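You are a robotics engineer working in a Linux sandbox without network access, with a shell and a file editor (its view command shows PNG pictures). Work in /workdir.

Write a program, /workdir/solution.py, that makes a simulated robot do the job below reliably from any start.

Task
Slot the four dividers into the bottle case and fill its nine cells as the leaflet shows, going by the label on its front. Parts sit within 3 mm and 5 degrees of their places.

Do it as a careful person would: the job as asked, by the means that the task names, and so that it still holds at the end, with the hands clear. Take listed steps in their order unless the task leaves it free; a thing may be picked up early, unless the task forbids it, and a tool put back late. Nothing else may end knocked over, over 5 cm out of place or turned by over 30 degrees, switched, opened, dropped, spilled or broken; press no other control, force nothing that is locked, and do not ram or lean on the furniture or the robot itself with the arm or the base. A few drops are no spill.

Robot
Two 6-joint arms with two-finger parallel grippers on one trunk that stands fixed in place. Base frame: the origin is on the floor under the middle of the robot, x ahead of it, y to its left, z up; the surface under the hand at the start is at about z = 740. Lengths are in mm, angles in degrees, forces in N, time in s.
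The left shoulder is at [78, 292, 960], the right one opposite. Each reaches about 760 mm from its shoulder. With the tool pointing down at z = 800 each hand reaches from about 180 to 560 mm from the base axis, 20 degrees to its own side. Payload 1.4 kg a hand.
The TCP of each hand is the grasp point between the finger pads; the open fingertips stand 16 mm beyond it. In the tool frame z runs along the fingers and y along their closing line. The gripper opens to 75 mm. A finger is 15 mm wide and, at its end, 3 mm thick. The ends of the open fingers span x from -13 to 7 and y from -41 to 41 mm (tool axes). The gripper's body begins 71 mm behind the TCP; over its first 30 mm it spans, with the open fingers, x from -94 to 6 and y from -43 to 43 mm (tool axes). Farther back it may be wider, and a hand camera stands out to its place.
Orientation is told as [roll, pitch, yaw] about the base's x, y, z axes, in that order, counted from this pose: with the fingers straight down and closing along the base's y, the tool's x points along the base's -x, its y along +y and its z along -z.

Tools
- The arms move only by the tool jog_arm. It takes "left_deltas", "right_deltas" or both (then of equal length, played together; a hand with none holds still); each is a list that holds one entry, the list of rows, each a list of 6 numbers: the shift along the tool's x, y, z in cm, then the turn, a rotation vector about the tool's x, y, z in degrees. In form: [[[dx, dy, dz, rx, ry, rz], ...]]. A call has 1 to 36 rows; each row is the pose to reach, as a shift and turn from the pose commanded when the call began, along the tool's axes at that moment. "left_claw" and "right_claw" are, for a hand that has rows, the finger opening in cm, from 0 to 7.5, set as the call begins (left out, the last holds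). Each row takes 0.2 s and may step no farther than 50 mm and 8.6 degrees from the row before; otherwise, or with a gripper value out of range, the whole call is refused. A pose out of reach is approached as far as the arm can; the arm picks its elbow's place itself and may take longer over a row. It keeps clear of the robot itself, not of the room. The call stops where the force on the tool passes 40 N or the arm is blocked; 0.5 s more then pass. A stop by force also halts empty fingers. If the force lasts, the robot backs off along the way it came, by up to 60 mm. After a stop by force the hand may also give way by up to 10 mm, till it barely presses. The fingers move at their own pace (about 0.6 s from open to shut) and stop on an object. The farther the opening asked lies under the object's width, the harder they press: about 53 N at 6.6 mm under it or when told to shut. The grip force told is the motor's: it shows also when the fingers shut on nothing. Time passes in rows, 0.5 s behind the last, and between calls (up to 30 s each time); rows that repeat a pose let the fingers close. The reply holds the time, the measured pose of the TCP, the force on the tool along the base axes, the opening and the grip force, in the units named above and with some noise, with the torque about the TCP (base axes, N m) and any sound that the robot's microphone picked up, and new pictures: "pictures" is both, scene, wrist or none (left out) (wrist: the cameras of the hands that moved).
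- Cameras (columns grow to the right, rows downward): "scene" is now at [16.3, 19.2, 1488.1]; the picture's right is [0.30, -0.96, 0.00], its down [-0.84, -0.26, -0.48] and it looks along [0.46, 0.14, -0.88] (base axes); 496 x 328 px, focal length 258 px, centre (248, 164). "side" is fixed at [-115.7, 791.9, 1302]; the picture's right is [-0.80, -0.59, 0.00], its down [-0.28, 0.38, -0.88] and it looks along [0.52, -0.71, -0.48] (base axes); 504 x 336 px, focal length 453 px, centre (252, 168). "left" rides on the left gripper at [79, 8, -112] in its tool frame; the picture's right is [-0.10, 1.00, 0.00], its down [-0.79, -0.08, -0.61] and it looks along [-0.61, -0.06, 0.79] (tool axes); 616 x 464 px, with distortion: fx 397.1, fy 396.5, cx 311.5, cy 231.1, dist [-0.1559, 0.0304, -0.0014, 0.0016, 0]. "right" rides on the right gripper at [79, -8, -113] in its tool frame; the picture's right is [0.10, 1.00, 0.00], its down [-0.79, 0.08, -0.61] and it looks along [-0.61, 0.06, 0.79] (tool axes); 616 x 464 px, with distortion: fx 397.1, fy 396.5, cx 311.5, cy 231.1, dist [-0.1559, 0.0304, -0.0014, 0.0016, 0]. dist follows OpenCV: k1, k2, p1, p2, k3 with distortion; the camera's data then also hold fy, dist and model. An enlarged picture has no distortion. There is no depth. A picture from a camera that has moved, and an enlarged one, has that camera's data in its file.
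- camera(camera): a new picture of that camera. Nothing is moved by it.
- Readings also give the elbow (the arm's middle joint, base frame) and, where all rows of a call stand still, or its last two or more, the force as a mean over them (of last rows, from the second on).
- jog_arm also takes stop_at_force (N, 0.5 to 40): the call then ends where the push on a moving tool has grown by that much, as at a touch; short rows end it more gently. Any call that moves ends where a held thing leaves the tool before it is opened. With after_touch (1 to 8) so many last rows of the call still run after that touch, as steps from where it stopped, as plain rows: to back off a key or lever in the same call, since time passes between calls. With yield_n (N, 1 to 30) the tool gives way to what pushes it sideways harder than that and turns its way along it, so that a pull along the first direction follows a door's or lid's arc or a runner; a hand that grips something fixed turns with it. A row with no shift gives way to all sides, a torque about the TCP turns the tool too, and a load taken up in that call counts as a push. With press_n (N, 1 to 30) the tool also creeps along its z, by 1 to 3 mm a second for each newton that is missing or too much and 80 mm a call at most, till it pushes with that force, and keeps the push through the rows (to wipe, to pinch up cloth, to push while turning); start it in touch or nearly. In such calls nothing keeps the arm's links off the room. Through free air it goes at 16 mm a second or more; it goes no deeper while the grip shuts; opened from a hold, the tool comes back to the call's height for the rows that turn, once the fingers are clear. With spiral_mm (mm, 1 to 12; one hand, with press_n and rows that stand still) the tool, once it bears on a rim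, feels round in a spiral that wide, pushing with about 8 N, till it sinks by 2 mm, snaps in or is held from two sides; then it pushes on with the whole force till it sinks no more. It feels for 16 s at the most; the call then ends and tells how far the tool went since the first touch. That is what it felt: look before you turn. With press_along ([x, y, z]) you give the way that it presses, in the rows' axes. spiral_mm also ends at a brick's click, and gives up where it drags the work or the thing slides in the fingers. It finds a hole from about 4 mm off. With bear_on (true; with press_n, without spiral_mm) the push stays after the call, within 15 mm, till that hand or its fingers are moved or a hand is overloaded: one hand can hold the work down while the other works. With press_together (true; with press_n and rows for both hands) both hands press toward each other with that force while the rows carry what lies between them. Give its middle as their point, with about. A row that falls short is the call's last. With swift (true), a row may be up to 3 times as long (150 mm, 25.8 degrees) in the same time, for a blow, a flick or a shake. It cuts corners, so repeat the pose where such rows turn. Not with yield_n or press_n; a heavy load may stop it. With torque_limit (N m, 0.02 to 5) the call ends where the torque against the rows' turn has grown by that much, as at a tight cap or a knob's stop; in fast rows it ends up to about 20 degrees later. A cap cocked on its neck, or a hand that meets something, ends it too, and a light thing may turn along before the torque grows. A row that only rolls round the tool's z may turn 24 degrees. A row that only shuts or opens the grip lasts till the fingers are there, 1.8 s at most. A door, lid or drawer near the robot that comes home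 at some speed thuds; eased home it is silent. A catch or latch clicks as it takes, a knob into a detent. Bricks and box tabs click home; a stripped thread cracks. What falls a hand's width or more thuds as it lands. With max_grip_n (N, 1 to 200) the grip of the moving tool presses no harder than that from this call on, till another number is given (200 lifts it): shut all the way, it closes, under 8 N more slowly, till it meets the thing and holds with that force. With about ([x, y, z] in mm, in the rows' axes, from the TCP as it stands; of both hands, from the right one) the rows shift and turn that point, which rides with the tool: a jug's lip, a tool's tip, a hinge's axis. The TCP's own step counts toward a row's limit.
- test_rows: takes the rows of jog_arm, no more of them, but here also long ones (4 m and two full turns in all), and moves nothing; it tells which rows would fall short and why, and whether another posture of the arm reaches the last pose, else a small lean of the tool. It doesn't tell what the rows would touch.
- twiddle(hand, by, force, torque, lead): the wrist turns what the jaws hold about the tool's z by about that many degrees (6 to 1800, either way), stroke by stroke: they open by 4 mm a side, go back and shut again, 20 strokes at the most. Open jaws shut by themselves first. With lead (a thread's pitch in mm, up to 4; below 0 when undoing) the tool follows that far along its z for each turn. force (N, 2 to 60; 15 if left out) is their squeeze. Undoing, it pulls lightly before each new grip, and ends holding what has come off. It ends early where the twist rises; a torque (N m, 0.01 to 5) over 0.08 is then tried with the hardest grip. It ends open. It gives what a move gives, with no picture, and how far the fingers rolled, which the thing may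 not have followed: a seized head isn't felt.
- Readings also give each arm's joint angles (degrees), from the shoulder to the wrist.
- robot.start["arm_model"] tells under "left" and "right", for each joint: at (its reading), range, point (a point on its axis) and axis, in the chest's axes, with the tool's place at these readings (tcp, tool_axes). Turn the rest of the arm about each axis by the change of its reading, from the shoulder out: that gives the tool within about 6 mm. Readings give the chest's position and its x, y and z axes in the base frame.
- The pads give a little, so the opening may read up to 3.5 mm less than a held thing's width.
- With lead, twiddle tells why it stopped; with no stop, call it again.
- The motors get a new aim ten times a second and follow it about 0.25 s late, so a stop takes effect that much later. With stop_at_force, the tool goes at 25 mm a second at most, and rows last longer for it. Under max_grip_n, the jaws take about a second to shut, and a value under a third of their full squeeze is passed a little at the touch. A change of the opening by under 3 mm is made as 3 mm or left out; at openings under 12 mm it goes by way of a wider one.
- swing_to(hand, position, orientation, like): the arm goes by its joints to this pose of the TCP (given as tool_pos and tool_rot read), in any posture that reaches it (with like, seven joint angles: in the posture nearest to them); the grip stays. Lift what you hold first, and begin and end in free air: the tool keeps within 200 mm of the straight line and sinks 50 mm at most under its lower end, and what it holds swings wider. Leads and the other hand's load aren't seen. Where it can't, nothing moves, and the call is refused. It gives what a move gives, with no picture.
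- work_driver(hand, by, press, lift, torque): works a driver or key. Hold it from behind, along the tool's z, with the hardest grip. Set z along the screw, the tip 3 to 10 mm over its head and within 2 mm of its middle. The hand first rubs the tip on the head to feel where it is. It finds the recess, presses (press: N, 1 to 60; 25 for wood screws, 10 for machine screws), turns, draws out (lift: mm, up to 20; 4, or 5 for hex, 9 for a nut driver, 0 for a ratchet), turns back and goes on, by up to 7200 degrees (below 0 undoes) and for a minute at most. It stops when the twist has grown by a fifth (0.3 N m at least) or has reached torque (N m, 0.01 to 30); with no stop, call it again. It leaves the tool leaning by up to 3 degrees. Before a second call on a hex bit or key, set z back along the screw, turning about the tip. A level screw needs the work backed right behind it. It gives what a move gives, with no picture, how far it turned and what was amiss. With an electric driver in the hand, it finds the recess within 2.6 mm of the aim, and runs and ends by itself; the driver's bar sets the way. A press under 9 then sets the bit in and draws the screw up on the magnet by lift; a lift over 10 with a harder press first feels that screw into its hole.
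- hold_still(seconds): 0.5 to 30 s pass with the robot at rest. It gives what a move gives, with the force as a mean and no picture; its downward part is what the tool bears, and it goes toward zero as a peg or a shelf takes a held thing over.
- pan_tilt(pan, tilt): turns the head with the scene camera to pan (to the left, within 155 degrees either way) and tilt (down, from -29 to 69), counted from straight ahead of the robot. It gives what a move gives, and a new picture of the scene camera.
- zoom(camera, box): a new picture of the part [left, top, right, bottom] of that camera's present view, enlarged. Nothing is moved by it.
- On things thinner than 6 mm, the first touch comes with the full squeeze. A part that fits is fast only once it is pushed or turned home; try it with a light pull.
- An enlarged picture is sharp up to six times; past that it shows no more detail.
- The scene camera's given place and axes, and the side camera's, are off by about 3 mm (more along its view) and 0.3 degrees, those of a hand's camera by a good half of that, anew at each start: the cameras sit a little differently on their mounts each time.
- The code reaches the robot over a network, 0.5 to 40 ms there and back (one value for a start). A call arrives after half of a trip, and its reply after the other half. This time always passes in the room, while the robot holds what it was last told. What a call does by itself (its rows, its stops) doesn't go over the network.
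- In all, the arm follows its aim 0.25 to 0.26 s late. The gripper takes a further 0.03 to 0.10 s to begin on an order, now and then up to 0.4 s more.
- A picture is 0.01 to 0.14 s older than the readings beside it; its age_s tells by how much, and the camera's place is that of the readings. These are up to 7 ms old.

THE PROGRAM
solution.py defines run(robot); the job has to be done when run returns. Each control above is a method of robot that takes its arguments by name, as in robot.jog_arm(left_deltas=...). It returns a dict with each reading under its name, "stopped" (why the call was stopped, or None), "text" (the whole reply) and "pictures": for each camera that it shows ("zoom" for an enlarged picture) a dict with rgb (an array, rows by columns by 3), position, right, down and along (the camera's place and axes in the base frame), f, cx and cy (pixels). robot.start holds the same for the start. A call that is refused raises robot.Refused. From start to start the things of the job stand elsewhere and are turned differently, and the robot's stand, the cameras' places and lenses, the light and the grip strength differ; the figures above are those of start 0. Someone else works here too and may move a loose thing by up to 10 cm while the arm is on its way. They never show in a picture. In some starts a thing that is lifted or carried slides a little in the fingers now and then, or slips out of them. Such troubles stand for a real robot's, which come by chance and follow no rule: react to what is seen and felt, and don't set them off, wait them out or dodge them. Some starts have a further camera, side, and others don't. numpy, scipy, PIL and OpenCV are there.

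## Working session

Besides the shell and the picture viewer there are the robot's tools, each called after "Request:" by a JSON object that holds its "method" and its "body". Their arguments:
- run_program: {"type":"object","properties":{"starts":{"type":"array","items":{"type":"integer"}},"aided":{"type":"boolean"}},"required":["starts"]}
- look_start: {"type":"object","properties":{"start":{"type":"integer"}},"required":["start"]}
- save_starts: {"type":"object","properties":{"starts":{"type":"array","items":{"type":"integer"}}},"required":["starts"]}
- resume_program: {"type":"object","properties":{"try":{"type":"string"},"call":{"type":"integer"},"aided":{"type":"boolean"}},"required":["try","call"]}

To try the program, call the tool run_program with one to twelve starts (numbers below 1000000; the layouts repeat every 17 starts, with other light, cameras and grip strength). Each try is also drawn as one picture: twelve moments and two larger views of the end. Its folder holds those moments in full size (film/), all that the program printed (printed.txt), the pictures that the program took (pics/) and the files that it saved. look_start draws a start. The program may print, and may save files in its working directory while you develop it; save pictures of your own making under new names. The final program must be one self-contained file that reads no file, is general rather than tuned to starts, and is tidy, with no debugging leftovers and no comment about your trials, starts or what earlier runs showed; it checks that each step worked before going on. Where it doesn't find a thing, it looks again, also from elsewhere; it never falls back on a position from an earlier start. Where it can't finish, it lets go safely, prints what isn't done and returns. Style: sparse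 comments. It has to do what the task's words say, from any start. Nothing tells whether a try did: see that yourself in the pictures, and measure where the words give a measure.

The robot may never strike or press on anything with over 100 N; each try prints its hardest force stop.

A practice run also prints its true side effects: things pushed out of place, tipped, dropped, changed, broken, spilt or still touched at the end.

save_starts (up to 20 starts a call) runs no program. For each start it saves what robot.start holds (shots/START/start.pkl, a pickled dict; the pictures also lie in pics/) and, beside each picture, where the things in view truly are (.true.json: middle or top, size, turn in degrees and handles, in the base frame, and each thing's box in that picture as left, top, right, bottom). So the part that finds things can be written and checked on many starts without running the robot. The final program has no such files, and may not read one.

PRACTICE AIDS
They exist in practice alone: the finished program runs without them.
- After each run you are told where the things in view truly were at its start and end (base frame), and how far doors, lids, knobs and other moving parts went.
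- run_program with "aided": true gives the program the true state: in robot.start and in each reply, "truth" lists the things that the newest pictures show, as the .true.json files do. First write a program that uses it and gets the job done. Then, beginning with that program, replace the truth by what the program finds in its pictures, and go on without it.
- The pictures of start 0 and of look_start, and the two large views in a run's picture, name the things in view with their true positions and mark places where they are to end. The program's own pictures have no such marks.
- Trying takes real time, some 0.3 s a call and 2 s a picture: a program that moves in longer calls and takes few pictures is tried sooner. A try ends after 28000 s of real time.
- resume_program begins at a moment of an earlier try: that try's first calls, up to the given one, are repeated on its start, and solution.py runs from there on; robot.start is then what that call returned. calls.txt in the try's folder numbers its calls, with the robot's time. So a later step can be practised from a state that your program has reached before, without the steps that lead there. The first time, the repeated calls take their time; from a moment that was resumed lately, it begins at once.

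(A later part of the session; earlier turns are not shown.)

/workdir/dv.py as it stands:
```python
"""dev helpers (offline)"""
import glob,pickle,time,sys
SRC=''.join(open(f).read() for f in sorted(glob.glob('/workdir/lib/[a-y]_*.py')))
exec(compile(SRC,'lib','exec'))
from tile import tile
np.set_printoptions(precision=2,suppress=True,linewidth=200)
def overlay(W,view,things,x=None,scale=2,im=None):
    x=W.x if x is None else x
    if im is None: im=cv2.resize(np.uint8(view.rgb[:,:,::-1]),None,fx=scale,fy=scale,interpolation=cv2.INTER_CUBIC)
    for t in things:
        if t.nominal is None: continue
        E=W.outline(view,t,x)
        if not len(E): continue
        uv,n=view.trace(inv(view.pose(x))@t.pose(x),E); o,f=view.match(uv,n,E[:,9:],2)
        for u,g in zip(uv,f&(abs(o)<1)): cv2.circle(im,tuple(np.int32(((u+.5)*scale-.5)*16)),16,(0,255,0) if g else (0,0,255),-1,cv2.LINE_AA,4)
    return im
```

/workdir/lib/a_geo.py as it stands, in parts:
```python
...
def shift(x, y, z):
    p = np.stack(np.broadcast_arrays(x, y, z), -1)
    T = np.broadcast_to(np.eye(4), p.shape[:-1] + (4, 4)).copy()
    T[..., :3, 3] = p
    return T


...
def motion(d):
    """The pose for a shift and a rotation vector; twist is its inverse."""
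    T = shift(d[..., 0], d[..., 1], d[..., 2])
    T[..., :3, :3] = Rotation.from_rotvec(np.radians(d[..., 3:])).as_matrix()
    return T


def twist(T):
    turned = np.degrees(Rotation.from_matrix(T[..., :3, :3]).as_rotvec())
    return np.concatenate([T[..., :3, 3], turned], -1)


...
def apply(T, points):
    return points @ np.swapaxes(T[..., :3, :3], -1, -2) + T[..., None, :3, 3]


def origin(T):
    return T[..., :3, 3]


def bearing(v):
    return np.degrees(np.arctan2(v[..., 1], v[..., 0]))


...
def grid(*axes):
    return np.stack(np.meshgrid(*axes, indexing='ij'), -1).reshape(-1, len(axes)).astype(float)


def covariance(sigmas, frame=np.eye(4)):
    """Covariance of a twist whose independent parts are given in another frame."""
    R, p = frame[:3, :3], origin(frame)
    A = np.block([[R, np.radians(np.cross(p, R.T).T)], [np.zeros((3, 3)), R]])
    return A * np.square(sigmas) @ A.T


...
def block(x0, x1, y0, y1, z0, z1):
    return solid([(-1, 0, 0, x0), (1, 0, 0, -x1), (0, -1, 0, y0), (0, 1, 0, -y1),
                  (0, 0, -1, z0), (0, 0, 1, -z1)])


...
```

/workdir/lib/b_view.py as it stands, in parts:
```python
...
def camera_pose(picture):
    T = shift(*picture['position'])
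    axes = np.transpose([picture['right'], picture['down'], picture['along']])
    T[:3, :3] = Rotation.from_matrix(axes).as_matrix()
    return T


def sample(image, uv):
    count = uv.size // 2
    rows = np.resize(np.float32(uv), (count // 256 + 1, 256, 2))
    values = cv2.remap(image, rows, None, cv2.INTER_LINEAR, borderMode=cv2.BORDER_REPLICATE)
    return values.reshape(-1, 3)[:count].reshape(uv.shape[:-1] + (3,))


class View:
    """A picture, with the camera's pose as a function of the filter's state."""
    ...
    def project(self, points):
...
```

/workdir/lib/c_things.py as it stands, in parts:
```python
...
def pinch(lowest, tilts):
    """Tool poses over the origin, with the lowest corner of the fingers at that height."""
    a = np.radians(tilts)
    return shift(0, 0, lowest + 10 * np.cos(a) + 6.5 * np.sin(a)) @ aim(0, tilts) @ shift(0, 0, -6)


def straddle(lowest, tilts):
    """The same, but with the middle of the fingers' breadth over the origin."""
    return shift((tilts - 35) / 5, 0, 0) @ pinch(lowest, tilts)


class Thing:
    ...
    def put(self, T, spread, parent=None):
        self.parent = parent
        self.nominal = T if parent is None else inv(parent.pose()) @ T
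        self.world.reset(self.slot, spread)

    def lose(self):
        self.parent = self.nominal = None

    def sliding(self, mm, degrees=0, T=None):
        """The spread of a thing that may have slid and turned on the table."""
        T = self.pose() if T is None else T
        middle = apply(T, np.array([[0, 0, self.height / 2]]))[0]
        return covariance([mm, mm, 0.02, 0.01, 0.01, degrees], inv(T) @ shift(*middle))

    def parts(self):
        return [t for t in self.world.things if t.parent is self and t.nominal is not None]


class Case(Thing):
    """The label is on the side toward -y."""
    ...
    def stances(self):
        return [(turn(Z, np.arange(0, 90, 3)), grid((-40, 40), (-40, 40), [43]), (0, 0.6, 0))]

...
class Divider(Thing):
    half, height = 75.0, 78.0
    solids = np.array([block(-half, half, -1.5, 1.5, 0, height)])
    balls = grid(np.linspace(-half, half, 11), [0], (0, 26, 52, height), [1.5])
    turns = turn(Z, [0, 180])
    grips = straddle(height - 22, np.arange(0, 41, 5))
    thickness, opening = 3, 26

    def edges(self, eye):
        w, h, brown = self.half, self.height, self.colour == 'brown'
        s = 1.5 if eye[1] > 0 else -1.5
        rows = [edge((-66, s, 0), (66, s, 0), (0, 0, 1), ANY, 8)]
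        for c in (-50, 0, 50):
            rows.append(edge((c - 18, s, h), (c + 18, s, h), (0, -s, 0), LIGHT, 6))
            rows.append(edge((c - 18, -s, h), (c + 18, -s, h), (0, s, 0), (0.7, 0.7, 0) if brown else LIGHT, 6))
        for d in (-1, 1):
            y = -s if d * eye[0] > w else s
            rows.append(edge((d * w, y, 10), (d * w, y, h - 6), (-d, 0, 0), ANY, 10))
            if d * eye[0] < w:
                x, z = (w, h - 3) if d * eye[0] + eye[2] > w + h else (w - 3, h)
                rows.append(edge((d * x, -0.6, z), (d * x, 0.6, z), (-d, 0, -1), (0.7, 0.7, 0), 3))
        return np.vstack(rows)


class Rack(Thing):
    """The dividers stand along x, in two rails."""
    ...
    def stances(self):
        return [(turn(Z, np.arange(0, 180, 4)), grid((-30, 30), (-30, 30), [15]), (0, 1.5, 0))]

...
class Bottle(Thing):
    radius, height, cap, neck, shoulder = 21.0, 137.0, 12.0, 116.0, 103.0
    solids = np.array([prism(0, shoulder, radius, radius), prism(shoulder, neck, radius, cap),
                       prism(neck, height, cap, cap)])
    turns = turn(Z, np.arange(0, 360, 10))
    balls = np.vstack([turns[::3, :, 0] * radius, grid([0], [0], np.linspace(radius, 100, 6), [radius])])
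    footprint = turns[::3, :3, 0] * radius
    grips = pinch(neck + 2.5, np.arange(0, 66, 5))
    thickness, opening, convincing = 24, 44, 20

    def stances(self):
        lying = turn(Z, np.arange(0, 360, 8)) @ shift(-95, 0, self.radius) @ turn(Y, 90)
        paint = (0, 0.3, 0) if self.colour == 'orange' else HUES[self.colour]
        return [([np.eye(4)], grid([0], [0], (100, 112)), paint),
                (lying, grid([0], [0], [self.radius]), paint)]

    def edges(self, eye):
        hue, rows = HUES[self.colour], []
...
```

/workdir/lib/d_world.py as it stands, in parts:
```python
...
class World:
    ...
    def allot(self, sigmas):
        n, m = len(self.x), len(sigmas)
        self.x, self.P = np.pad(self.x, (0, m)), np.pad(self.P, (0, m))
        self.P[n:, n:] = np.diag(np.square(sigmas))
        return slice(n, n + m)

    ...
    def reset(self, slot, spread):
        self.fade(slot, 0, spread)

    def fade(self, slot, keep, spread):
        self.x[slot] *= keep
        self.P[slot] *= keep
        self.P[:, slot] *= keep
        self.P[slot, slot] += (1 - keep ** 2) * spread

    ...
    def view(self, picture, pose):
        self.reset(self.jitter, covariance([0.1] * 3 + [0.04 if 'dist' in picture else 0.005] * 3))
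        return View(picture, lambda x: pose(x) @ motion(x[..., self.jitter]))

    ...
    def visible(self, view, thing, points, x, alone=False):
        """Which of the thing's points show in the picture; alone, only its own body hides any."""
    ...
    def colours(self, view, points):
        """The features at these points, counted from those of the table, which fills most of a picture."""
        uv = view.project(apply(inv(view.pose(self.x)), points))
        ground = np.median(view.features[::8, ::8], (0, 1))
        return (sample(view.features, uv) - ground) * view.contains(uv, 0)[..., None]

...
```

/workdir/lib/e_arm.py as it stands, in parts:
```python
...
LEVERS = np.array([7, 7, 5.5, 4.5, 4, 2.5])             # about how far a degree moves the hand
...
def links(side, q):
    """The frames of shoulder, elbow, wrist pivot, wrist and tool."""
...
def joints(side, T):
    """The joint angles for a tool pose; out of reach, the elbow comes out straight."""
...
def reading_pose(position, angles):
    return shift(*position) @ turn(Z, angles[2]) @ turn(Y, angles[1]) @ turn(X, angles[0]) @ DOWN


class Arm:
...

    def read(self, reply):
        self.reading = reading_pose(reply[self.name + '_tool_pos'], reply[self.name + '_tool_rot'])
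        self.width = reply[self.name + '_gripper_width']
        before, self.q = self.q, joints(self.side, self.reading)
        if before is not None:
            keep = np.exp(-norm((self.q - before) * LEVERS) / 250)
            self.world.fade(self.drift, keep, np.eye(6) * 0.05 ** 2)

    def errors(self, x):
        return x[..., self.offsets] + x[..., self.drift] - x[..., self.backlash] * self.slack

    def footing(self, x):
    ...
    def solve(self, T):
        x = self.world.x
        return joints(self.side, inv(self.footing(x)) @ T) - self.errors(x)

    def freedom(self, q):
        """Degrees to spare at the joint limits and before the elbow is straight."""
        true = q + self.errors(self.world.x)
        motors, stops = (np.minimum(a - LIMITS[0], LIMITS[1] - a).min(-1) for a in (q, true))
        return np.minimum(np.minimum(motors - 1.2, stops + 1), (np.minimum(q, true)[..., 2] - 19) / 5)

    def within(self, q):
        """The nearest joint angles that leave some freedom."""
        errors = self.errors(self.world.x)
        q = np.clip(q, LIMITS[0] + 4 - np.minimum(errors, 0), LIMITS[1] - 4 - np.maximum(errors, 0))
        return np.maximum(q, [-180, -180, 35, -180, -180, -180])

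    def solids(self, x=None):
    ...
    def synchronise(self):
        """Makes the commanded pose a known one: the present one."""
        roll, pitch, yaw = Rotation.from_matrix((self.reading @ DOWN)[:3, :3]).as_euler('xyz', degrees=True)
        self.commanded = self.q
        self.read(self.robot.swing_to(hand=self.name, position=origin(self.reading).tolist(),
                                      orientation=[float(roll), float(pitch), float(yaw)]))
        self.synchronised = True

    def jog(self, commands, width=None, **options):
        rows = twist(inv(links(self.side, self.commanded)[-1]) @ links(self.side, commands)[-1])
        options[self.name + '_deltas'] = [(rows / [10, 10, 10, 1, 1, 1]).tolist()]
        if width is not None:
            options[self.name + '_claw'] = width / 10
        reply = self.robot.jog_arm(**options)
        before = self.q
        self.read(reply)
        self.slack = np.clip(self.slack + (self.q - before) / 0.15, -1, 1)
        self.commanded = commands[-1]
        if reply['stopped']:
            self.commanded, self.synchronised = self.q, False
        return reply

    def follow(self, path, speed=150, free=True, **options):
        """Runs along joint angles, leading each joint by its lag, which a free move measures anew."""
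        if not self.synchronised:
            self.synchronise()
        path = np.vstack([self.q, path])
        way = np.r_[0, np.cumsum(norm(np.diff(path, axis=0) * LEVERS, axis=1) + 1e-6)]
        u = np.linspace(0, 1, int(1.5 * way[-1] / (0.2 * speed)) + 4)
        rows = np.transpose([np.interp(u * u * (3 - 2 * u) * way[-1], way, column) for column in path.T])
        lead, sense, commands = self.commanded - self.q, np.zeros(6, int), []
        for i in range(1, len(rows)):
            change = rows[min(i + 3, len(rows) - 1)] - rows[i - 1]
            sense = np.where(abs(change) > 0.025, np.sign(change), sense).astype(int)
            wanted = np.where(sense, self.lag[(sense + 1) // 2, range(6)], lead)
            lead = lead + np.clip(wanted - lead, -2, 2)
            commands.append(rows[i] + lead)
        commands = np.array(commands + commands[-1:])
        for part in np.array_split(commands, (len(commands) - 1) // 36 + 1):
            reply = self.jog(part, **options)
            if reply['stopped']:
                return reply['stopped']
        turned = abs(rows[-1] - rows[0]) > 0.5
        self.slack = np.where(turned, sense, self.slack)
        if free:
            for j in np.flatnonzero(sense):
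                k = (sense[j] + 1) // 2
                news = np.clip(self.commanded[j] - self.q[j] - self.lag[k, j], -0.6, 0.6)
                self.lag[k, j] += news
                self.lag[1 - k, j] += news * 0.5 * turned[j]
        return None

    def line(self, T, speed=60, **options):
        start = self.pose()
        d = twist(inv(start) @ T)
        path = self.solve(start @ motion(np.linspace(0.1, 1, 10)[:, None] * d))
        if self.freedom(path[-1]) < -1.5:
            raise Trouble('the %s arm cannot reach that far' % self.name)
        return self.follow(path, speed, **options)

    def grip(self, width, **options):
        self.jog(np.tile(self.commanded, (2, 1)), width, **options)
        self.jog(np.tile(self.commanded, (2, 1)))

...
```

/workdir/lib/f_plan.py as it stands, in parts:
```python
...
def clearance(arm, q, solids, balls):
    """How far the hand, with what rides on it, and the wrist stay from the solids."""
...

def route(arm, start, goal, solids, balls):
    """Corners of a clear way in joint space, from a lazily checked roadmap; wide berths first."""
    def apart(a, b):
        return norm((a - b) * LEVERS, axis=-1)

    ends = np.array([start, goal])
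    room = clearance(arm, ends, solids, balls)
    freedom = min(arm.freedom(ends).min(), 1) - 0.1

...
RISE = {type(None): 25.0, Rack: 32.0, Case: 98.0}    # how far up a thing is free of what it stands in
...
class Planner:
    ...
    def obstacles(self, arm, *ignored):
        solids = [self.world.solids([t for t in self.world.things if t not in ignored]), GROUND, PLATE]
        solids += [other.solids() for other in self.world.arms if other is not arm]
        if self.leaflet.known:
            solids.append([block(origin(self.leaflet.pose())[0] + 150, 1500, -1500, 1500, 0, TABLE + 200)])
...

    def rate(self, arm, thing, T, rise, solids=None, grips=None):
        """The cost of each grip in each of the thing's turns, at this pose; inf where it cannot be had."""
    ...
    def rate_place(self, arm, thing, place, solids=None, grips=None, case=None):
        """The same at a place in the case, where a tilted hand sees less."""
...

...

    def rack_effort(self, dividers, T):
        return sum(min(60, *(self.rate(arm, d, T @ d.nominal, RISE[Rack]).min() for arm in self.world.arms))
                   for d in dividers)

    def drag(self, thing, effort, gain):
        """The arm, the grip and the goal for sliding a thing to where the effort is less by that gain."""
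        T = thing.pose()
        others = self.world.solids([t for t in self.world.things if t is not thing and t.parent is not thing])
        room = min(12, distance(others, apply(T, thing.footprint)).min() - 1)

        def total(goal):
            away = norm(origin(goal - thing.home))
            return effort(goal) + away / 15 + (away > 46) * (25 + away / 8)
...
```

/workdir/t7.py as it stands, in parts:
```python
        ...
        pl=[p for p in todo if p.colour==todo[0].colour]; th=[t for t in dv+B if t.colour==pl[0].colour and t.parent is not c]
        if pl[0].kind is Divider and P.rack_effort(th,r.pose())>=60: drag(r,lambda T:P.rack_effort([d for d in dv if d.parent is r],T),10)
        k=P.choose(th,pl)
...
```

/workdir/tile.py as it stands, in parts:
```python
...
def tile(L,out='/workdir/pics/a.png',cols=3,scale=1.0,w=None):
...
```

```bash
cd /workdir && export OMP_NUM_THREADS=1 && python3 t7.py $(for i in $(seq 0 16); do echo $i:0 $i:$((i+1)); done)
```

```text
0:0 j4 +0 -0: bL0(4) bL0(5) wL10(7) wL10(7) gL10(3) gL15(5) gR40> gL10(4) oL15(5) oL35(18) oR15> oL10(5) pL20(8) pL20(9) pL25(11) 6s DONE
0:1 j4 -5 +1: bL0(4) bL5(5) wL10(7) wL10(7) gL10(4) gL15(6) gR35> gL15(5) oL10(5) oL35(18) oR15> oL10(6) pL20(9) pL20(10) pL25(13) 6s DONE
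1:0 j4 +0 -0: DRAG-case[-40.  15.](48>32) bL0(5) bL0(5) wL10(8) wL10(8) gL15(6) gL20(8) gR55> gL15(6) oL10(4) oR25> oL15(7) oR35> oL15(7) pR15> pL10(6) pR25> pL10(6) pR40> pL20(9) 9s DONE
1:2 j4 -9 -2: DRAG-case[-40.  15.](82>51) bL10(6) bL20(8) DRAG-rack[-32.   0.](63>6) wL10(8) wL10(9) gL25(9) gL30(13) gR55> gL20(8) oL15(5) oR25> oL20(9) oR35> oL25(11) pR15> pL15(7) pR25> pL15(7) pR40> pL25(12) 8s DONE
2:0 j4 +0 -0: DRAG-case[-40.  15.](51>33) bL0(5) bL0(5) wL10(7) wL15(9) gL20(7) gL20(8) gR25> gL10(4) oL10(6) oL25(10) oR10> oL10(6) pL30(15) pL35(19) BLOCKED[] 6s FAIL
2:3 j4 -2 +12: DRAG-case[-40.  15.](60>36) bL0(5) bL10(6) wL10(8) wL20(12) gL20(7) gL20(9) gR20> gL15(5) oL10(6) oL25(11) oR10> oL10(6) pL35(18) pR10> pL15(7) pR65> pL20(8) 9s DONE
3:0 j4 +0 -0: bL0(4) bL0(4) wL10(7) wL10(7) gL15(5) gR20(7) gR20(9) oL5(4) oR15(7) oR15(7) pR10(6) pL25(12) pR25(15) 4s DONE
3:4 j4 +2 +1: bL0(4) bL0(4) wL10(7) wL10(7) gL15(5) gR20(8) gR20(9) oL5(4) oR15(7) oR15(7) pR10(6) pL25(11) pR30(16) 4s DONE
4:0 j4 +0 -0: DRAG-case[-43.   0.](47>32) bL10(4) bL10(5) wL10(8) wL10(9) gR10(3) gR10(4) gR35(17) oR10(4) oR10(6) oR20(10) pR10(5) pR15(7) pR15(8) 3s DONE
4:5 j4 +1 +6: bL10(5) bR15(6) wL10(8) wR25(11) gR10(3) gR10(4) gR30(13) oR10(4) oR10(6) oR20(9) pR10(6) pR15(7) pR15(8) 3s DONE
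5:0 j4 +0 -0: bL0(4) bL5(5) wL10(8) wL10(8) gR15(5) gR15(6) gR15(7) oR10(3) oR20(9) oR20(9) pR10(6) pR15(7) pR25(14) 3s DONE
5:6 j4 -0 +2: bL5(5) bL5(5) wL10(8) wL10(8) gR15(5) gR15(6) gR15(6) oR10(3) oR20(9) oR20(9) pR10(6) pR10(6) pR25(12) 3s DONE
6:0 j4 +0 -0: DRAG-case[-43.   0.](83>51) bL10(5) bL15(6) wL10(8) wL15(10) gL15(5) gR25(9) gR25(10) oL20(7) oR15(8) oR20(9) pR15(7) pR30(15) pR30(16) 4s DONE
6:7 j4 -3 -2: DRAG-case[-40.  15.](95>58) bL10(5) bL15(6) wL10(8) wL15(11) gL15(7) gR25(11) gR30(13) oL15(8) oR20(10) oR25> oL20(8) pR15(7) pR10> pL15(7) pR35(20) 10s DONE
7:0 j4 +0 -0: DRAG-case[-43.   0.](145>57) bL10(5) bL10(6) DRAG-rack[-40. -15.](64>8) wL10(9) BLOCKED['orange bottle', 'green bottle', 'purple bottle', 'green bottle', 'purple bottle', 'orange bottle', 'purple bottle', 'orange bottle', 'green bottle'] 1s FAIL
7:8 j4 -1 +5: DRAG-case[-103.   38.](206>30) bL5(5) bL5(5) DRAG-rack[-60.   0.](64>7) wL10(9) wL10(10) gL25(10) gL35(17) gR20> gL10(4) oL20(7) oR15> oL10(6) oR25> oL15(7) pL10(6) pR10> pL10(6) pR40> pL15(7) 9s DONE
8:0 j4 +0 -0: DRAG-case[-103.   38.](170>31) bL0(5) bL0(5) wL10(7) wL10(7) gL30(12) gR60> gL10(4) gR40> gL20(8) oL15(5) oR15> oL10(6) oR45> oL10(6) pR35(18) pR15> pL10(6) pR35> pL15(7) 11s DONE
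8:9 j4 +2 -3: DRAG-case[-40.  15.](161>66) bL5(5) bL35(13) wL10(8) wL15(8) gL25(12) gL35(18) gR40> gL30(13) oL10(6) oR15> oL20(9) oR50> oL25(10) pR15> pL15(7) pR15> pL15(8) pR40> pL25(13) 12s DONE
9:0 j4 +0 -0: DRAG-case[-40.  15.](67>39) bL0(5) bL10(6) DRAG-rack[-32.   0.](64>7) wL10(8) wL25(12) gL10(4) gL15(6) gR35> gL15(6) oL10(6) oR15> oL10(6) oR25> oL20(8) pL25(11) pR10> pL15(7) pR35> pL20(9) 14s DONE
9:10 j4 +1 -2: DRAG-case[-40.  15.](65>39) bL0(5) bL5(6) DRAG-rack[-32.   0.](64>7) wL10(8) wL25(12) gL10(4) gL15(6) gR35> gL15(6) oL10(6) oR15> oL10(6) oR30> oL20(8) pL25(11) pR10> pL15(7) pR40> pL20(9) 14s DONE
10:0 j4 +0 -0: DRAG-case[-40.  15.](46>31) bL5(4) bL10(5) wL10(8) wL20(10) gL15(6) gR30(14) gR55> gL10(4) oL10(4) oR15> oL15(6) oR50> oL15(7) pL25(12) pR20> pL10(6) pR50> pL20(9) 12s DONE
10:11 j4 -2 -6: DRAG-case[-40.  15.](47>31) bL5(4) bL10(5) wL10(8) wL20(11) gL15(6) gR30(14) gR50> gL10(4) oL10(4) oR15> oL15(7) oR55> oL15(7) pL25(12) pR35(20) pR50> pL20(9) 9s DONE
11:0 j4 +0 -0: bL0(4) bL0(5) wL10(7) wL10(7) gR10(4) gR20(7) gR35(17) oR15(7) oR25(10) oR25(12) pR15(7) pR20(9) pR30(15) 4s DONE
11:12 j4 +3 +3: bL0(4) bL0(5) wL10(7) wL10(7) gR10(4) gL15(7) gR30(14) oL20(6) oR15(7) oR25(11) pR15(7) pR15(8) pR25(14) 4s DONE
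12:0 j4 +0 -0: DRAG-case[-40.  15.](56>34) bL5(5) bL5(5) wL10(9) BLOCKED['orange bottle', 'green bottle', 'purple bottle', 'green bottle', 'purple bottle', 'orange bottle', 'purple bottle', 'orange bottle', 'green bottle'] 2s FAIL
12:13 j4 +0 +2: DRAG-case[-40.  15.](55>34) bL5(5) bL5(5) wL10(9) wL10(12) gL20(8) gL25(9) gR35(17) oL15(5) oR25(14) oR30(15) pR20(10) pR5> pL10(6) pR30> pL15(8) 10s DONE
13:0 j4 +0 -0: bL0(4) bL0(5) wL10(8) wL15(11) gL10(4) gL10(4) gL35(17) oL10(4) oL35(18) oR30> oL5(5) pL20(8) pL20(9) pL20(9) 7s DONE
13:14 j4 -10 -3: bL5(5) bL10(5) DRAG-rack[-60.   0.](67>7) wL10(8) wL20(11) gL15(4) gL15(5) gL35(18) oL20(6) oL30(15) oR30> oL15(6) pL15(7) pL20(9) pL20(9) 7s DONE
14:0 j4 +0 -0: DRAG-case[-40.  15.](104>34) bL5(5) bL5(5) wL10(9) wL10(9) gR15(5) gR20(7) gL30(13) oR15(6) oL10(7) oR30(13) pR10(6) pR20(9) pR30(14) 4s DONE
14:15 j4 -2 +7: DRAG-case[-40.  15.](105>34) bL5(5) bL5(5) wL10(9) wL10(10) gR10(4) gR15(5) gR25(9) oR10(6) oL10(7) oR25(10) pR10(5) pR15(7) pR25(11) 4s DONE
15:0 j4 +0 -0: DRAG-case[-40.  15.](51>34) bL5(4) bL10(5) wL10(8) wL10(9) gR15(5) gR15(5) gR35(19) oR10(4) oR20(9) oR25(12) pR10(6) pR15(7) pR30(15) 4s DONE
15:16 j4 +4 -2: DRAG-case[-40.  15.](45>31) bL5(4) bL5(5) wL10(8) wL10(9) gR15(5) gR15(6) gR45> gL10(3) oR10(4) oR20(9) oR25(12) pR15(7) pR15(7) pR30(16) 4s DONE
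16:0 j4 +0 -0: bL0(5) bL0(5) wL10(8) wL25(13) gL10(3) gL15(5) gR25> gL10(4) oL10(4) oL30(15) oR35> oL10(5) pL15(7) pL20(10) pL35(18) 9s DONE
16:17 j4 -4 -0: bL0(5) bL0(6) DRAG-rack[-32.   0.](64>7) wL10(7) wL20(11) gL10(4) gL15(6) gR25> gL15(5) oL15(5) oL35(18) oR35> oL10(6) pL15(7) pL25(11) pL35(20) 8s DONE
```

```bash
cd /workdir && python3 - <<'E'
import pickle,glob,os
for r in ['003_start0','004_start0','006_start0','008_start17']:
    f=f'runs/{r}/log.pkl'
    if not os.path.exists(f): print(r,os.listdir(f'runs/{r}')); continue
    L=pickle.load(open(f,'rb')); seen=set()
    for e in L:
        if e['name'] not in seen:
            seen.add(e['name']); print(r,e['name'],list(e['reply']))
            for k,p in e['reply'].get('pictures',{}).items(): print('     ',k,{a:b for a,b in p.items() if a!='rgb'})
    for e in L:
        if e['reply'].get('stopped'): print('STOP',e['reply']['stopped'])
    if r=='004_start0': print([(e['n'],e['reply'].get('left_gripper_width'),e['reply'].get('right_gripper_width')) for e in L if e['name']=='jog_arm'])
E
ls runs/006_start0; cat runs/006_start0/calls.txt | head
```

```text
003_start0 jog_arm ['stopped', 'text', 'time_s', 'left_tool_pos', 'left_tool_rot', 'left_wrist_force', 'left_mean force', 'left_torque', 'left_gripper_width', 'left_grasp_force', 'left_joint angles', 'left_elbow', 'right_tool_pos', 'right_tool_rot', 'right_wrist_force', 'right_mean force', 'right_torque', 'right_gripper_width', 'right_grasp_force', 'right_joint angles', 'right_elbow', "left joints allow a turn about the tool's z of", 'chest position', 'chest axes', 'head pan, tilt', 'truth', 'pictures']
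003_start0 zoom ['stopped', 'text', '1.91 times; it has an f, cx and cy of its own', 'truth', 'pictures']
      zoom {'position': array([ 308.3,  223.3, 1009.3]), 'right': array([0.1058, 0.9943, 0.0127]), 'down': array([ 0.769 , -0.0899,  0.6329]), 'along': array([ 0.6305, -0.0573, -0.7741]), 'f': 757.8, 'cx': 315.9, 'cy': 228.5, 'age_s': 0.023}
003_start0 hold_still ['stopped', 'text', 'time_s', 'left_tool_pos', 'left_tool_rot', 'left_wrist_force', 'left_mean force', 'left_torque', 'left_gripper_width', 'left_grasp_force', 'left_joint angles', 'left_elbow', 'right_tool_pos', 'right_tool_rot', 'right_wrist_force', 'right_mean force', 'right_torque', 'right_gripper_width', 'right_grasp_force', 'right_joint angles', 'right_elbow', 'chest position', 'chest axes', 'head pan, tilt', 'truth', 'pictures']
004_start0 jog_arm ['stopped', 'text', 'time_s', 'left_tool_pos', 'left_tool_rot', 'left_wrist_force', 'left_torque', 'left_gripper_width', 'left_grasp_force', 'left_joint angles', 'left_elbow', 'right_tool_pos', 'right_tool_rot', 'right_wrist_force', 'right_torque', 'right_gripper_width', 'right_grasp_force', 'right_joint angles', 'right_elbow', "left joints allow a turn about the tool's z of", 'chest position', 'chest axes', 'head pan, tilt', 'truth', 'pictures']
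      left {'position': array([ 244. ,  448.8, 1013.3]), 'right': array([0.0906, 0.9959, 0.0031]), 'down': array([ 0.7975, -0.0744,  0.5987]), 'along': array([ 0.5965, -0.0517, -0.801 ]), 'f': 397.1, 'cx': 311.5, 'cy': 231.1, 'fy': 396.5, 'dist': array([-0.1559,  0.0304, -0.0014,  0.0016,  0.    ]), 'model': 'radial', 'age_s': 0.039}
004_start0 zoom ['stopped', 'text', '1.91 times; it has an f, cx and cy of its own', 'truth', 'pictures']
      zoom {'position': array([399.9, 553.9, 966.1]), 'right': array([ 0.9995, -0.0059, -0.0284]), 'down': array([ 0.0127, -0.7904,  0.6125]), 'along': array([-0.0261, -0.6126, -0.7899]), 'f': 757.8, 'cx': 315.9, 'cy': 228.5, 'age_s': 0.038}
STOP stopped in row 4 (left hand): the held thing left the tool; the commanded pose is now the measured one
[(1, 74.9, 74.9), (2, 74.9, 74.9), (3, 74.9, 74.9), (4, 74.9, 74.9), (5, 74.9, 74.9), (6, 74.9, 74.9), (7, 74.9, 74.9), (9, 74.9, 74.9), (11, 74.9, 74.9), (12, 74.9, 74.9), (13, 74.9, 74.9), (14, 74.9, 74.9), (15, 74.9, 74.9), (16, 74.9, 74.9), (17, 74.9, 19.9), (18, 19.9, 19.9), (19, 19.9, 19.9), (20, 19.9, 19.9), (21, 19.9, 19.9), (22, 19.9, 19.9), (23, 19.9, 19.9), (24, 39.8, 19.9), (25, 39.8, 19.9), (26, 8.9, 19.9), (27, 39.8, 19.9), (28, 39.8, 19.9), (29, 31.7, 19.9), (30, 31.7, 19.9), (31, 2.2, 19.9), (32, 1.9, 19.9), (33, 0.0, 19.9)]
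006_start0 jog_arm ['stopped', 'text', 'time_s', 'left_tool_pos', 'left_tool_rot', 'left_wrist_force', 'left_mean force', 'left_torque', 'left_gripper_width', 'left_grasp_force', 'left_joint angles', 'left_elbow', 'right_tool_pos', 'right_tool_rot', 'right_wrist_force', 'right_mean force', 'right_torque', 'right_gripper_width', 'right_grasp_force', 'right_joint angles', 'right_elbow', "left joints allow a turn about the tool's z of", 'chest position', 'chest axes', 'head pan, tilt', 'pictures']
006_start0 pan_tilt ['stopped', 'text', 'time_s', 'left_tool_pos', 'left_tool_rot', 'left_wrist_force', 'left_torque', 'left_gripper_width', 'left_grasp_force', 'left_joint angles', 'left_elbow', 'right_tool_pos', 'right_tool_rot', 'right_wrist_force', 'right_torque', 'right_gripper_width', 'right_grasp_force', 'right_joint angles', 'right_elbow', 'chest position', 'chest axes', 'head pan, tilt', 'pictures']
      scene {'position': array([  25. ,   12.6, 1495.6]), 'right': array([ 0.1753, -0.9845,  0.    ]), 'down': array([-0.8064, -0.1436, -0.5736]), 'along': array([ 0.5647,  0.1006, -0.8191]), 'f': 257.7, 'cx': 248.0, 'cy': 164.0, 'age_s': 0.03}
006_start0 camera ['stopped', 'text', 'taken', 'pictures']
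      scene {'position': array([  25. ,   12.6, 1495.6]), 'right': array([ 0.1753, -0.9845,  0.    ]), 'down': array([-0.8064, -0.1436, -0.5736]), 'along': array([ 0.5648,  0.1005, -0.8191]), 'f': 257.7, 'cx': 248.0, 'cy': 164.0, 'age_s': 0.026}
006_start0 zoom ['stopped', 'text', '2.64 times; it has an f, cx and cy of its own', 'pictures']
      zoom {'position': array([  25. ,   12.6, 1495.7]), 'right': array([ 0.1752, -0.9845,  0.    ]), 'down': array([-0.8064, -0.1435, -0.5737]), 'along': array([ 0.5648,  0.1005, -0.8191]), 'f': 681.6, 'cx': 311.0, 'cy': 146.0, 'age_s': 0.051}
STOP stopped in row 14 (left hand): the force on the tool changed by as much as was asked; the commanded pose now lies on the row's line, as far along as the tool got
008_start17 jog_arm ['stopped', 'text', 'time_s', 'left_tool_pos', 'left_tool_rot', 'left_wrist_force', 'left_torque', 'left_gripper_width', 'left_grasp_force', 'left_joint angles', 'left_elbow', 'right_tool_pos', 'right_tool_rot', 'right_wrist_force', 'right_torque', 'right_gripper_width', 'right_grasp_force', 'right_joint angles', 'right_elbow', "left joints allow a turn about the tool's z of", 'chest position', 'chest axes', 'head pan, tilt', 'truth', 'pictures']
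008_start17 pan_tilt ['stopped', 'text', 'time_s', 'left_tool_pos', 'left_tool_rot', 'left_wrist_force', 'left_torque', 'left_gripper_width', 'left_grasp_force', 'left_joint angles', 'left_elbow', 'right_tool_pos', 'right_tool_rot', 'right_wrist_force', 'right_torque', 'right_gripper_width', 'right_grasp_force', 'right_joint angles', 'right_elbow', 'chest position', 'chest axes', 'head pan, tilt', 'truth', 'pictures']
      scene {'position': array([  22.6,    6. , 1491.9]), 'right': array([ 0.0865, -0.9963,  0.    ]), 'down': array([-0.8447, -0.0733, -0.5302]), 'along': array([ 0.5282,  0.0459, -0.8479]), 'f': 232.8, 'cx': 248.0, 'cy': 164.0, 'age_s': 0.042}
008_start17 zoom ['stopped', 'text', '1.49 times; it has an f, cx and cy of its own', 'truth', 'pictures']
      zoom {'position': array([  22.6,    6. , 1491.9]), 'right': array([ 0.0865, -0.9963,  0.    ]), 'down': array([-0.8447, -0.0733, -0.5302]), 'along': array([ 0.5282,  0.0459, -0.8479]), 'f': 347.3, 'cx': 263.0, 'cy': 154.6, 'age_s': 0.039}
008_start17 swing_to ['stopped', 'text', 'time_s', 'left_tool_pos', 'left_tool_rot', 'left_wrist_force', 'left_torque', 'left_gripper_width', 'left_grasp_force', 'left_joint angles', 'left_elbow', 'right_tool_pos', 'right_tool_rot', 'right_wrist_force', 'right_torque', 'right_gripper_width', 'right_grasp_force', 'right_joint angles', 'right_elbow', 'chest position', 'chest axes', 'head pan, tilt', 'truth', 'pictures']
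calls.txt
film
film.png
log.pkl
pics
printed.txt
solution.py
1 3.2 s jog_arm
2 9.1 s jog_arm
3 12.8 s jog_arm
4 14.6 s jog_arm
5 15.7 s pan_tilt
6 15.7 s camera
7 19.8 s jog_arm
8 19.8 s zoom
9 19.8 s zoom
10 21.1 s jog_arm
```

```bash
cd /workdir && export OMP_NUM_THREADS=1 && python3 - <<'E'
p='/workdir/lib/c_things.py'; s=open(p).read()
s=s.replace("return shift(0, 0, lowest + 10 * np.cos(a) + 6.5 * np.sin(a)) @ aim(0, tilts) @ shift(0, 0, -6)",
"return shift(0, 0, lowest + 10 * np.cos(a) + np.where(a > 0, 6.5, -10) * np.sin(a)) @ aim(0, tilts) @ shift(0, 0, -6)")
s=s.replace("shift((tilts - 35) / 5, 0, 0)","shift((tilts - 45) / 5, 0, 0)")
s=s.replace("straddle(height - 22, np.arange(0, 41, 5))","straddle(height - 21, np.arange(0, 41, 5))")
s=s.replace("pinch(neck + 2.5, np.arange(0, 66, 5))","pinch(neck + 2.5, np.r_[-65, -50, 0:60:5, 60:91:10])")
s=s.replace("return [(turn(Z, np.arange(0, 90, 3)), grid((-40, 40), (-40, 40), [43]), (0, 0.6, 0))]",
"return [(turn(Z, self.heading(0) + np.arange(-45, 45, 3)), grid((-40, 40), (-40, 40), [43]), (0, 0.6, 0))]")
s=s.replace("return [(turn(Z, np.arange(0, 180, 4)), grid((-30, 30), (-30, 30), [15]), (0, 1.5, 0))]",
"return [(turn(Z, self.heading(-90) + np.arange(-90, 90, 4)), grid((-30, 30), (-30, 30), [15]), (0, 1.5, 0))]")
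s=s.replace('''    def lose(self):''','''    def heading(self, at_first):
        return at_first if self.home is None else bearing(self.home[:3, 0])

    def lose(self):''')
open(p,'w').write(s)

p='/workdir/lib/e_arm.py'; s=open(p).read()
old=s[s.index('    def read(self, reply):'):s.index('    def errors(self, x):')]
s=s.replace(old,'''    def read(self, reply):
        self.width = reply[self.name + '_gripper_width']
        self.update(reading_pose(reply[self.name + '_tool_pos'], reply[self.name + '_tool_rot']))

    def update(self, reading):
        before, self.reading, self.q = self.q, reading, joints(self.side, reading)
        if before is not None:
            keep = np.exp(-norm((self.q - before) * LEVERS) / 250)
            self.world.fade(self.drift, keep, np.eye(6) * 0.05 ** 2)

''')
old=s[s.index('    def follow(self'):s.index('    def line(self')]
s=s.replace(old,'''    def follow(self, path, speed=200, free=True, **options):
        """Runs along joint angles, leading each joint by its lag, which a free move measures anew."""
        if not self.synchronised:
            self.synchronise()
        path = np.vstack([self.q, path])
        tools = links(self.side, path)[-1]
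        steps = twist(inv(tools[:-1]) @ tools[1:])
        lengths = np.max([norm(steps[:, :3], axis=1), 6.5 * norm(steps[:, 3:], axis=1),
                          0.5 * norm(np.diff(path, axis=0) * LEVERS, axis=1)], 0)
        way = np.r_[0, np.cumsum(lengths + 1e-6)]
        u = np.linspace(0, 1, int(1.5 * way[-1] / (0.2 * speed)) + 4)
        rows = np.transpose([np.interp(u * u * (3 - 2 * u) * way[-1], way, column) for column in path.T])
        lead, sense, commands = self.commanded - self.q, np.zeros(6, int), []
        for i in range(1, len(rows)):
            change = rows[min(i + 3, len(rows) - 1)] - rows[i - 1]
            sense = np.where(abs(change) > 0.025, np.sign(change), sense).astype(int)
            wanted = np.where(sense, self.lag[(sense + 1) // 2, range(6)], lead)
            lead = lead + np.clip(wanted - lead, -1.5, 1.5)
            commands.append(rows[i] + lead)
        commands = np.array(commands + commands[-1:])
        for part in np.array_split(commands, (len(commands) - 1) // 36 + 1):
            stopped = self.jog(part, **options)
            if stopped:
                return stopped
        turned = abs(rows[-1] - rows[0]) > 0.5
        self.slack = np.where(turned, sense, self.slack)
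        if free:
            for j in np.flatnonzero(sense):
                k = (sense[j] + 1) // 2
                news = np.clip(self.commanded[j] - self.q[j] - self.lag[k, j], -0.6, 0.6)
                self.lag[k, j] += news
                self.lag[1 - k, j] += news * 0.5 * turned[j]
        return None

''')
s=s.replace('''            self.commanded, self.synchronised = self.q, False
        return reply
''','''            self.commanded, self.synchronised = self.q, False
        return reply['stopped']
''')
s=s.replace("if self.freedom(path[-1]) < -1.5:","if self.freedom(path[-1]) < -0.3:")
old=s[s.index('    def grip(self'):]
s=s.replace(old,'''    def grip(self, width):
        if not self.synchronised:
            self.synchronise()
        self.jog(np.tile(self.commanded, (6, 1)), width)

    def look(self):
        picture = self.robot.camera(camera=self.name)['pictures'][self.name]
        self.update(camera_pose(picture) @ inv(self.mount))
        return self.world.view(picture, self.camera)

    def held(self):
        return inv(self.pose()) @ self.load.pose()

    def outline(self):
        """Balls for the hand and its load."""
        balls = [self.balls(self.width)]
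        if self.load:
            balls.append(np.hstack([apply(self.held(), self.load.balls[:, :3]), self.load.balls[:, 3:]]))
        return np.vstack(balls)


''')
open(p,'w').write(s)

p='/workdir/lib/f_plan.py'; s=open(p).read()
old=s[s.index('    def rack_effort('):s.index('    def drag(self')]
s=s.replace(old,'''    def rack_effort(self, places, T):
        """The cost of the dividers that are left, with the rack at this pose."""
        total = 0
        for divider in self.rack.parts():
            costs = [self.rate(arm, divider, T @ divider.nominal, RISE[Rack]).min(1)
                     + self.rate_place(arm, divider, place, self.obstacles(arm)).min(1)
                     for arm in self.world.arms for place in places if place.colour == divider.colour]
            total += np.min(costs, initial=60)
        return total

''')
s=s.replace('''def route(arm, start''','''def overhead(arm, q, solids, balls):
    """The nearest joint angles, higher up or drawn in, that keep well clear of the solids."""
    T = arm.frames(q)[-1]
    inward = turn(Z, bearing(origin(arm.foot) - origin(T)))
    up, back, tilt = grid(np.arange(0, 260, 15), np.arange(0, 200, 20), (0, 12, 25)).T
    moved = shift(*origin(T)) @ inward @ shift(back, 0, up) @ turn(Y, tilt) @ inv(inward) @ shift(*-origin(T)) @ T
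    options = np.vstack([q, arm.within(arm.solve(moved))])
    cost = norm((options - q) * LEVERS, axis=1) + np.r_[0, back + 4 * tilt]
    return options[(cost + 100 * np.maximum(20 - clearance(arm, options, solids, balls), 0)).argmin()]


def route(arm, start''')
s=s.replace("POSTS = ","BLANKET = np.array([block(160, 1500, -1500, 1500, 0, TABLE + 140)])    # whatever may have been moved\nPOSTS = ",1)
s=s.replace("# Plans\n","\n\n# Plans\n").replace("\n\n\n\n\n# Plans","\n\n\n# Plans")
open(p,'w').write(s)
E
cat > lib/g_sight.py <<'E'
# Looking

def box(x0, x1, y0, y1, z0, z1):
    return grid((x0, x1), (y0, y1), (z0, z1))


WORKPLACE = np.vstack([box(190, 760, -400, 540, TABLE, TABLE), box(260, 760, -300, 300, 880, 880)])


class Head:
    def __init__(self, robot, world):
        self.robot, self.world = robot, world
        self.error = world.allot(np.zeros(6))
        self.nominal = self.whole = None

    def turn(self, pan, tilt):
        picture = self.robot.pan_tilt(pan=pan, tilt=tilt)['pictures']['scene']
        self.nominal = camera_pose(picture)
        self.world.reset(self.error, covariance([3, 3, 5, 0.35, 0.35, 0.35]))
        self.whole = View(picture, self.pose)

    def pose(self, x):
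        return self.nominal @ motion(x[..., self.error])

    def look(self, points):
        """An enlarged picture of what lies among these points."""
        uv = self.whole.project(apply(inv(self.pose(self.world.x)), points))
        low = np.clip(uv.min(0) - 2, 0, self.whole.size - 20)
        high = np.clip(uv.max(0) + 2, low + 20, self.whole.size)
        picture = self.robot.zoom(camera='scene', box=[*map(float, low), *map(float, high)])['pictures']['zoom']
        self.nominal = camera_pose(picture)
        return self.world.view(picture, self.pose)


def viewpoints(arm, target, solids):
    """Joint angles from which the wrist camera has the target in the free part of its picture."""
    heading, tilt, away = grid(np.arange(-110, 111, 10), np.arange(0, 41, 10), (270, 320, 380, 450)).T
    tools = aim(bearing(target - origin(arm.foot)) + heading, tilt)
    q = arm.solve(shift(*(target - origin(tools @ arm.mount @ shift(0, -0.14 * away, away))).T) @ tools)
    q = q[arm.freedom(q) > 6]
    return q[clearance(arm, q, solids, arm.outline()) > 35]


class Label:
    """Gathers on which side of the case the label is."""
    middle = grid(np.linspace(-42, 42, 8), [-Case.half - 0.5], (31, 43, 55))
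    margin = grid((-69, -63, 63, 69), [-Case.half - 0.5], (25, 37, 49, 61))

    def __init__(self, world, case):
        self.world, self.case = world, case
        self.votes = np.zeros(4)

    def facing(self, eyes):
        """For each eye and side, the sine of the angle under which it is seen."""
        frames = self.case.pose() @ Case.sides @ shift(0, -Case.half, 43)
        rays = eyes[:, None] - origin(frames)
        return -(rays * frames[:, :3, 1]).sum(2) / norm(rays, axis=2)

    def read(self, view):
        camera = view.pose(self.world.x)
        for k in np.flatnonzero(self.facing(origin(camera)[None])[0] > 0.15):
            warmth = []
            for points in (apply(Case.sides[k], self.middle), apply(Case.sides[k], self.margin)):
                points = points[self.world.visible(view, self.case, points, self.world.x)]
                if len(points) >= 6:
                    uv = view.project(apply(inv(camera) @ self.case.pose(), points))
                    warmth.append(np.median(sample(view.features, uv)[:, 1]))
            if len(warmth) == 2 and warmth[1] > 0.3:
                ratio = warmth[0] / warmth[1]
                self.votes[k] += int(ratio < 0.55) - int(ratio > 0.75)

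    def side(self):
        """The side that shows the label, or the only one left; None while that is open."""
        if (self.votes > 0).sum() == 1 or (self.votes < 0).sum() == 3:
            return self.votes.argmax()
        return None


class Watch:
    """Keeps track of where the things are."""

    def __init__(self, robot, world):
        self.world = world
        self.head = Head(robot, world)
        self.case, self.rack, self.leaflet = (world.add(kind) for kind in (Case, Rack, Leaflet))
        self.dividers = [world.add(Divider, colour) for colour in ('brown', 'brown', 'white', 'white')]
        self.bottles = [world.add(Bottle, colour) for colour in HUES for _ in range(3)]
        self.loose = [self.case, self.rack] + self.bottles
        self.rack.put(np.eye(4), 0)
        for divider, slot in zip(self.dividers, Rack.slots):
            divider.put(slot, Divider.play, self.rack)
        self.rack.lose()

    def standing(self):
        return [t for t in self.loose if t.known and t.parent is None]

    def missing(self):
        return [t for t in self.loose if t.nominal is None]

    def absent(self, view, thing):
        """Whether the picture shows clearly that the thing is not where it was."""
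        share, number = self.world.fit(view, thing, thing.sliding(2.5, 2))[:2]
        return share < 0.35 and number > 22 * share if share else number < 0

    def sort_dividers(self, view):
        """The two with the warmer faces are brown."""
        warmth = []
        for divider in self.dividers:
            points = grid(np.linspace(-65, 65, 14), (-2, 2), (58, 64, 70))
            points = points[self.world.visible(view, divider, points, self.world.x)]
            if len(points) < 5:
                return
            warmth.append(np.median(self.world.colours(view, apply(divider.pose(), points))[:, 1]))
        for divider, rank in zip(self.dividers, np.argsort(np.argsort(warmth))):
            divider.colour = 'white' if rank < 2 else 'brown'


E
python3 - <<'E'
import re
p='/workdir/lib/c_things.py'; s=open(p).read()
s=s.replace("    thickness, opening = 3, 26\n","    play = covariance([0.7, 0.4, 0.3, 1.2, 0.1, 0.2])\n    thickness, opening = 3, 26\n")
s=s.replace("    thickness, opening, convincing = 24, 44, 20\n","    play = covariance([1, 1, 0.5, 0.6, 0.6, 0])\n    thickness, opening, convincing = 24, 44, 20\n")
open(p,'w').write(s)
E
sed -i 's/P.rack_effort(th,r.pose())>=60: drag(r,lambda T:P.rack_effort(\[d for d in dv if d.parent is r\],T),10)/P.choose(th,pl).cost>20: drag(r,lambda T:P.rack_effort(todo,T),5)/' t7.py
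python3 t7.py 2:0 7:0 12:0 7:8 9:0 13:14 1:2
```

```text
2:0 j4 +0 -0: DRAG-case[-40.  15.](51>33) bL0(5) bL0(5) wL5(8) wL15(10) gL20(7) gL20(8) gR25> gL10(4) oL10(6) oL25(10) oR10> oL10(6) pL30(15) pL35(19) pR80> pL15(7) 10s DONE
7:0 j4 +0 -0: DRAG-case[-43.   0.](145>58) bL10(5) bL10(6) wL5(11) BLOCKED[] 2s FAIL
12:0 j4 +0 -0: DRAG-case[-40.  15.](56>34) bL5(5) bL5(5) wL5(9) wL0(13) gL20(8) gL25(9) gR35(17) oL15(5) oR25(13) oR30(15) pR20(10) pR5> pL10(6) pR30> pL15(8) 11s DONE
7:8 j4 -1 +5: DRAG-case[-103.   38.](206>30) bL5(5) bL5(5) wL5(11) DRAG-rack[-60.   0.](60>10) wL5(10) gL25(10) gL35(17) gR20> gL10(4) oL20(7) oR15> oL10(6) oR25> oL15(7) pL10(6) pR10> pL10(6) pR40> pL15(7) 13s DONE
9:0 j4 +0 -0: DRAG-case[-40.  15.](67>39) bL0(5) bL10(6) wL15(10) DRAG-rack[-43.   0.](60>11) wL20(11) gL10(4) gL15(6) gR35> gL15(6) oL10(6) oR15> oL10(6) oR25> oL20(8) pL25(11) pR10> pL15(7) pR35> pL20(9) 16s DONE
13:14 j4 -10 -3: bL5(5) bL10(5) wL30(18) DRAG-rack[-60.   0.](60>12) wL20(12) gL15(4) gL15(5) gL35(18) oL20(6) oL30(15) oR30> oL15(6) pL15(7) pL20(9) pL20(9) 7s DONE
1:2 j4 -9 -2: DRAG-case[-40.  15.](82>51) bL10(6) bL20(8) wL10(9) DRAG-rack[-32.   0.](60>10) wL10(10) gL25(9) gL30(13) gR55> gL20(8) oL15(5) oR25> oL20(9) oR35> oL25(11) pR15> pL15(7) pR25> pL15(7) pR40> pL25(12) 11s DONE
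```

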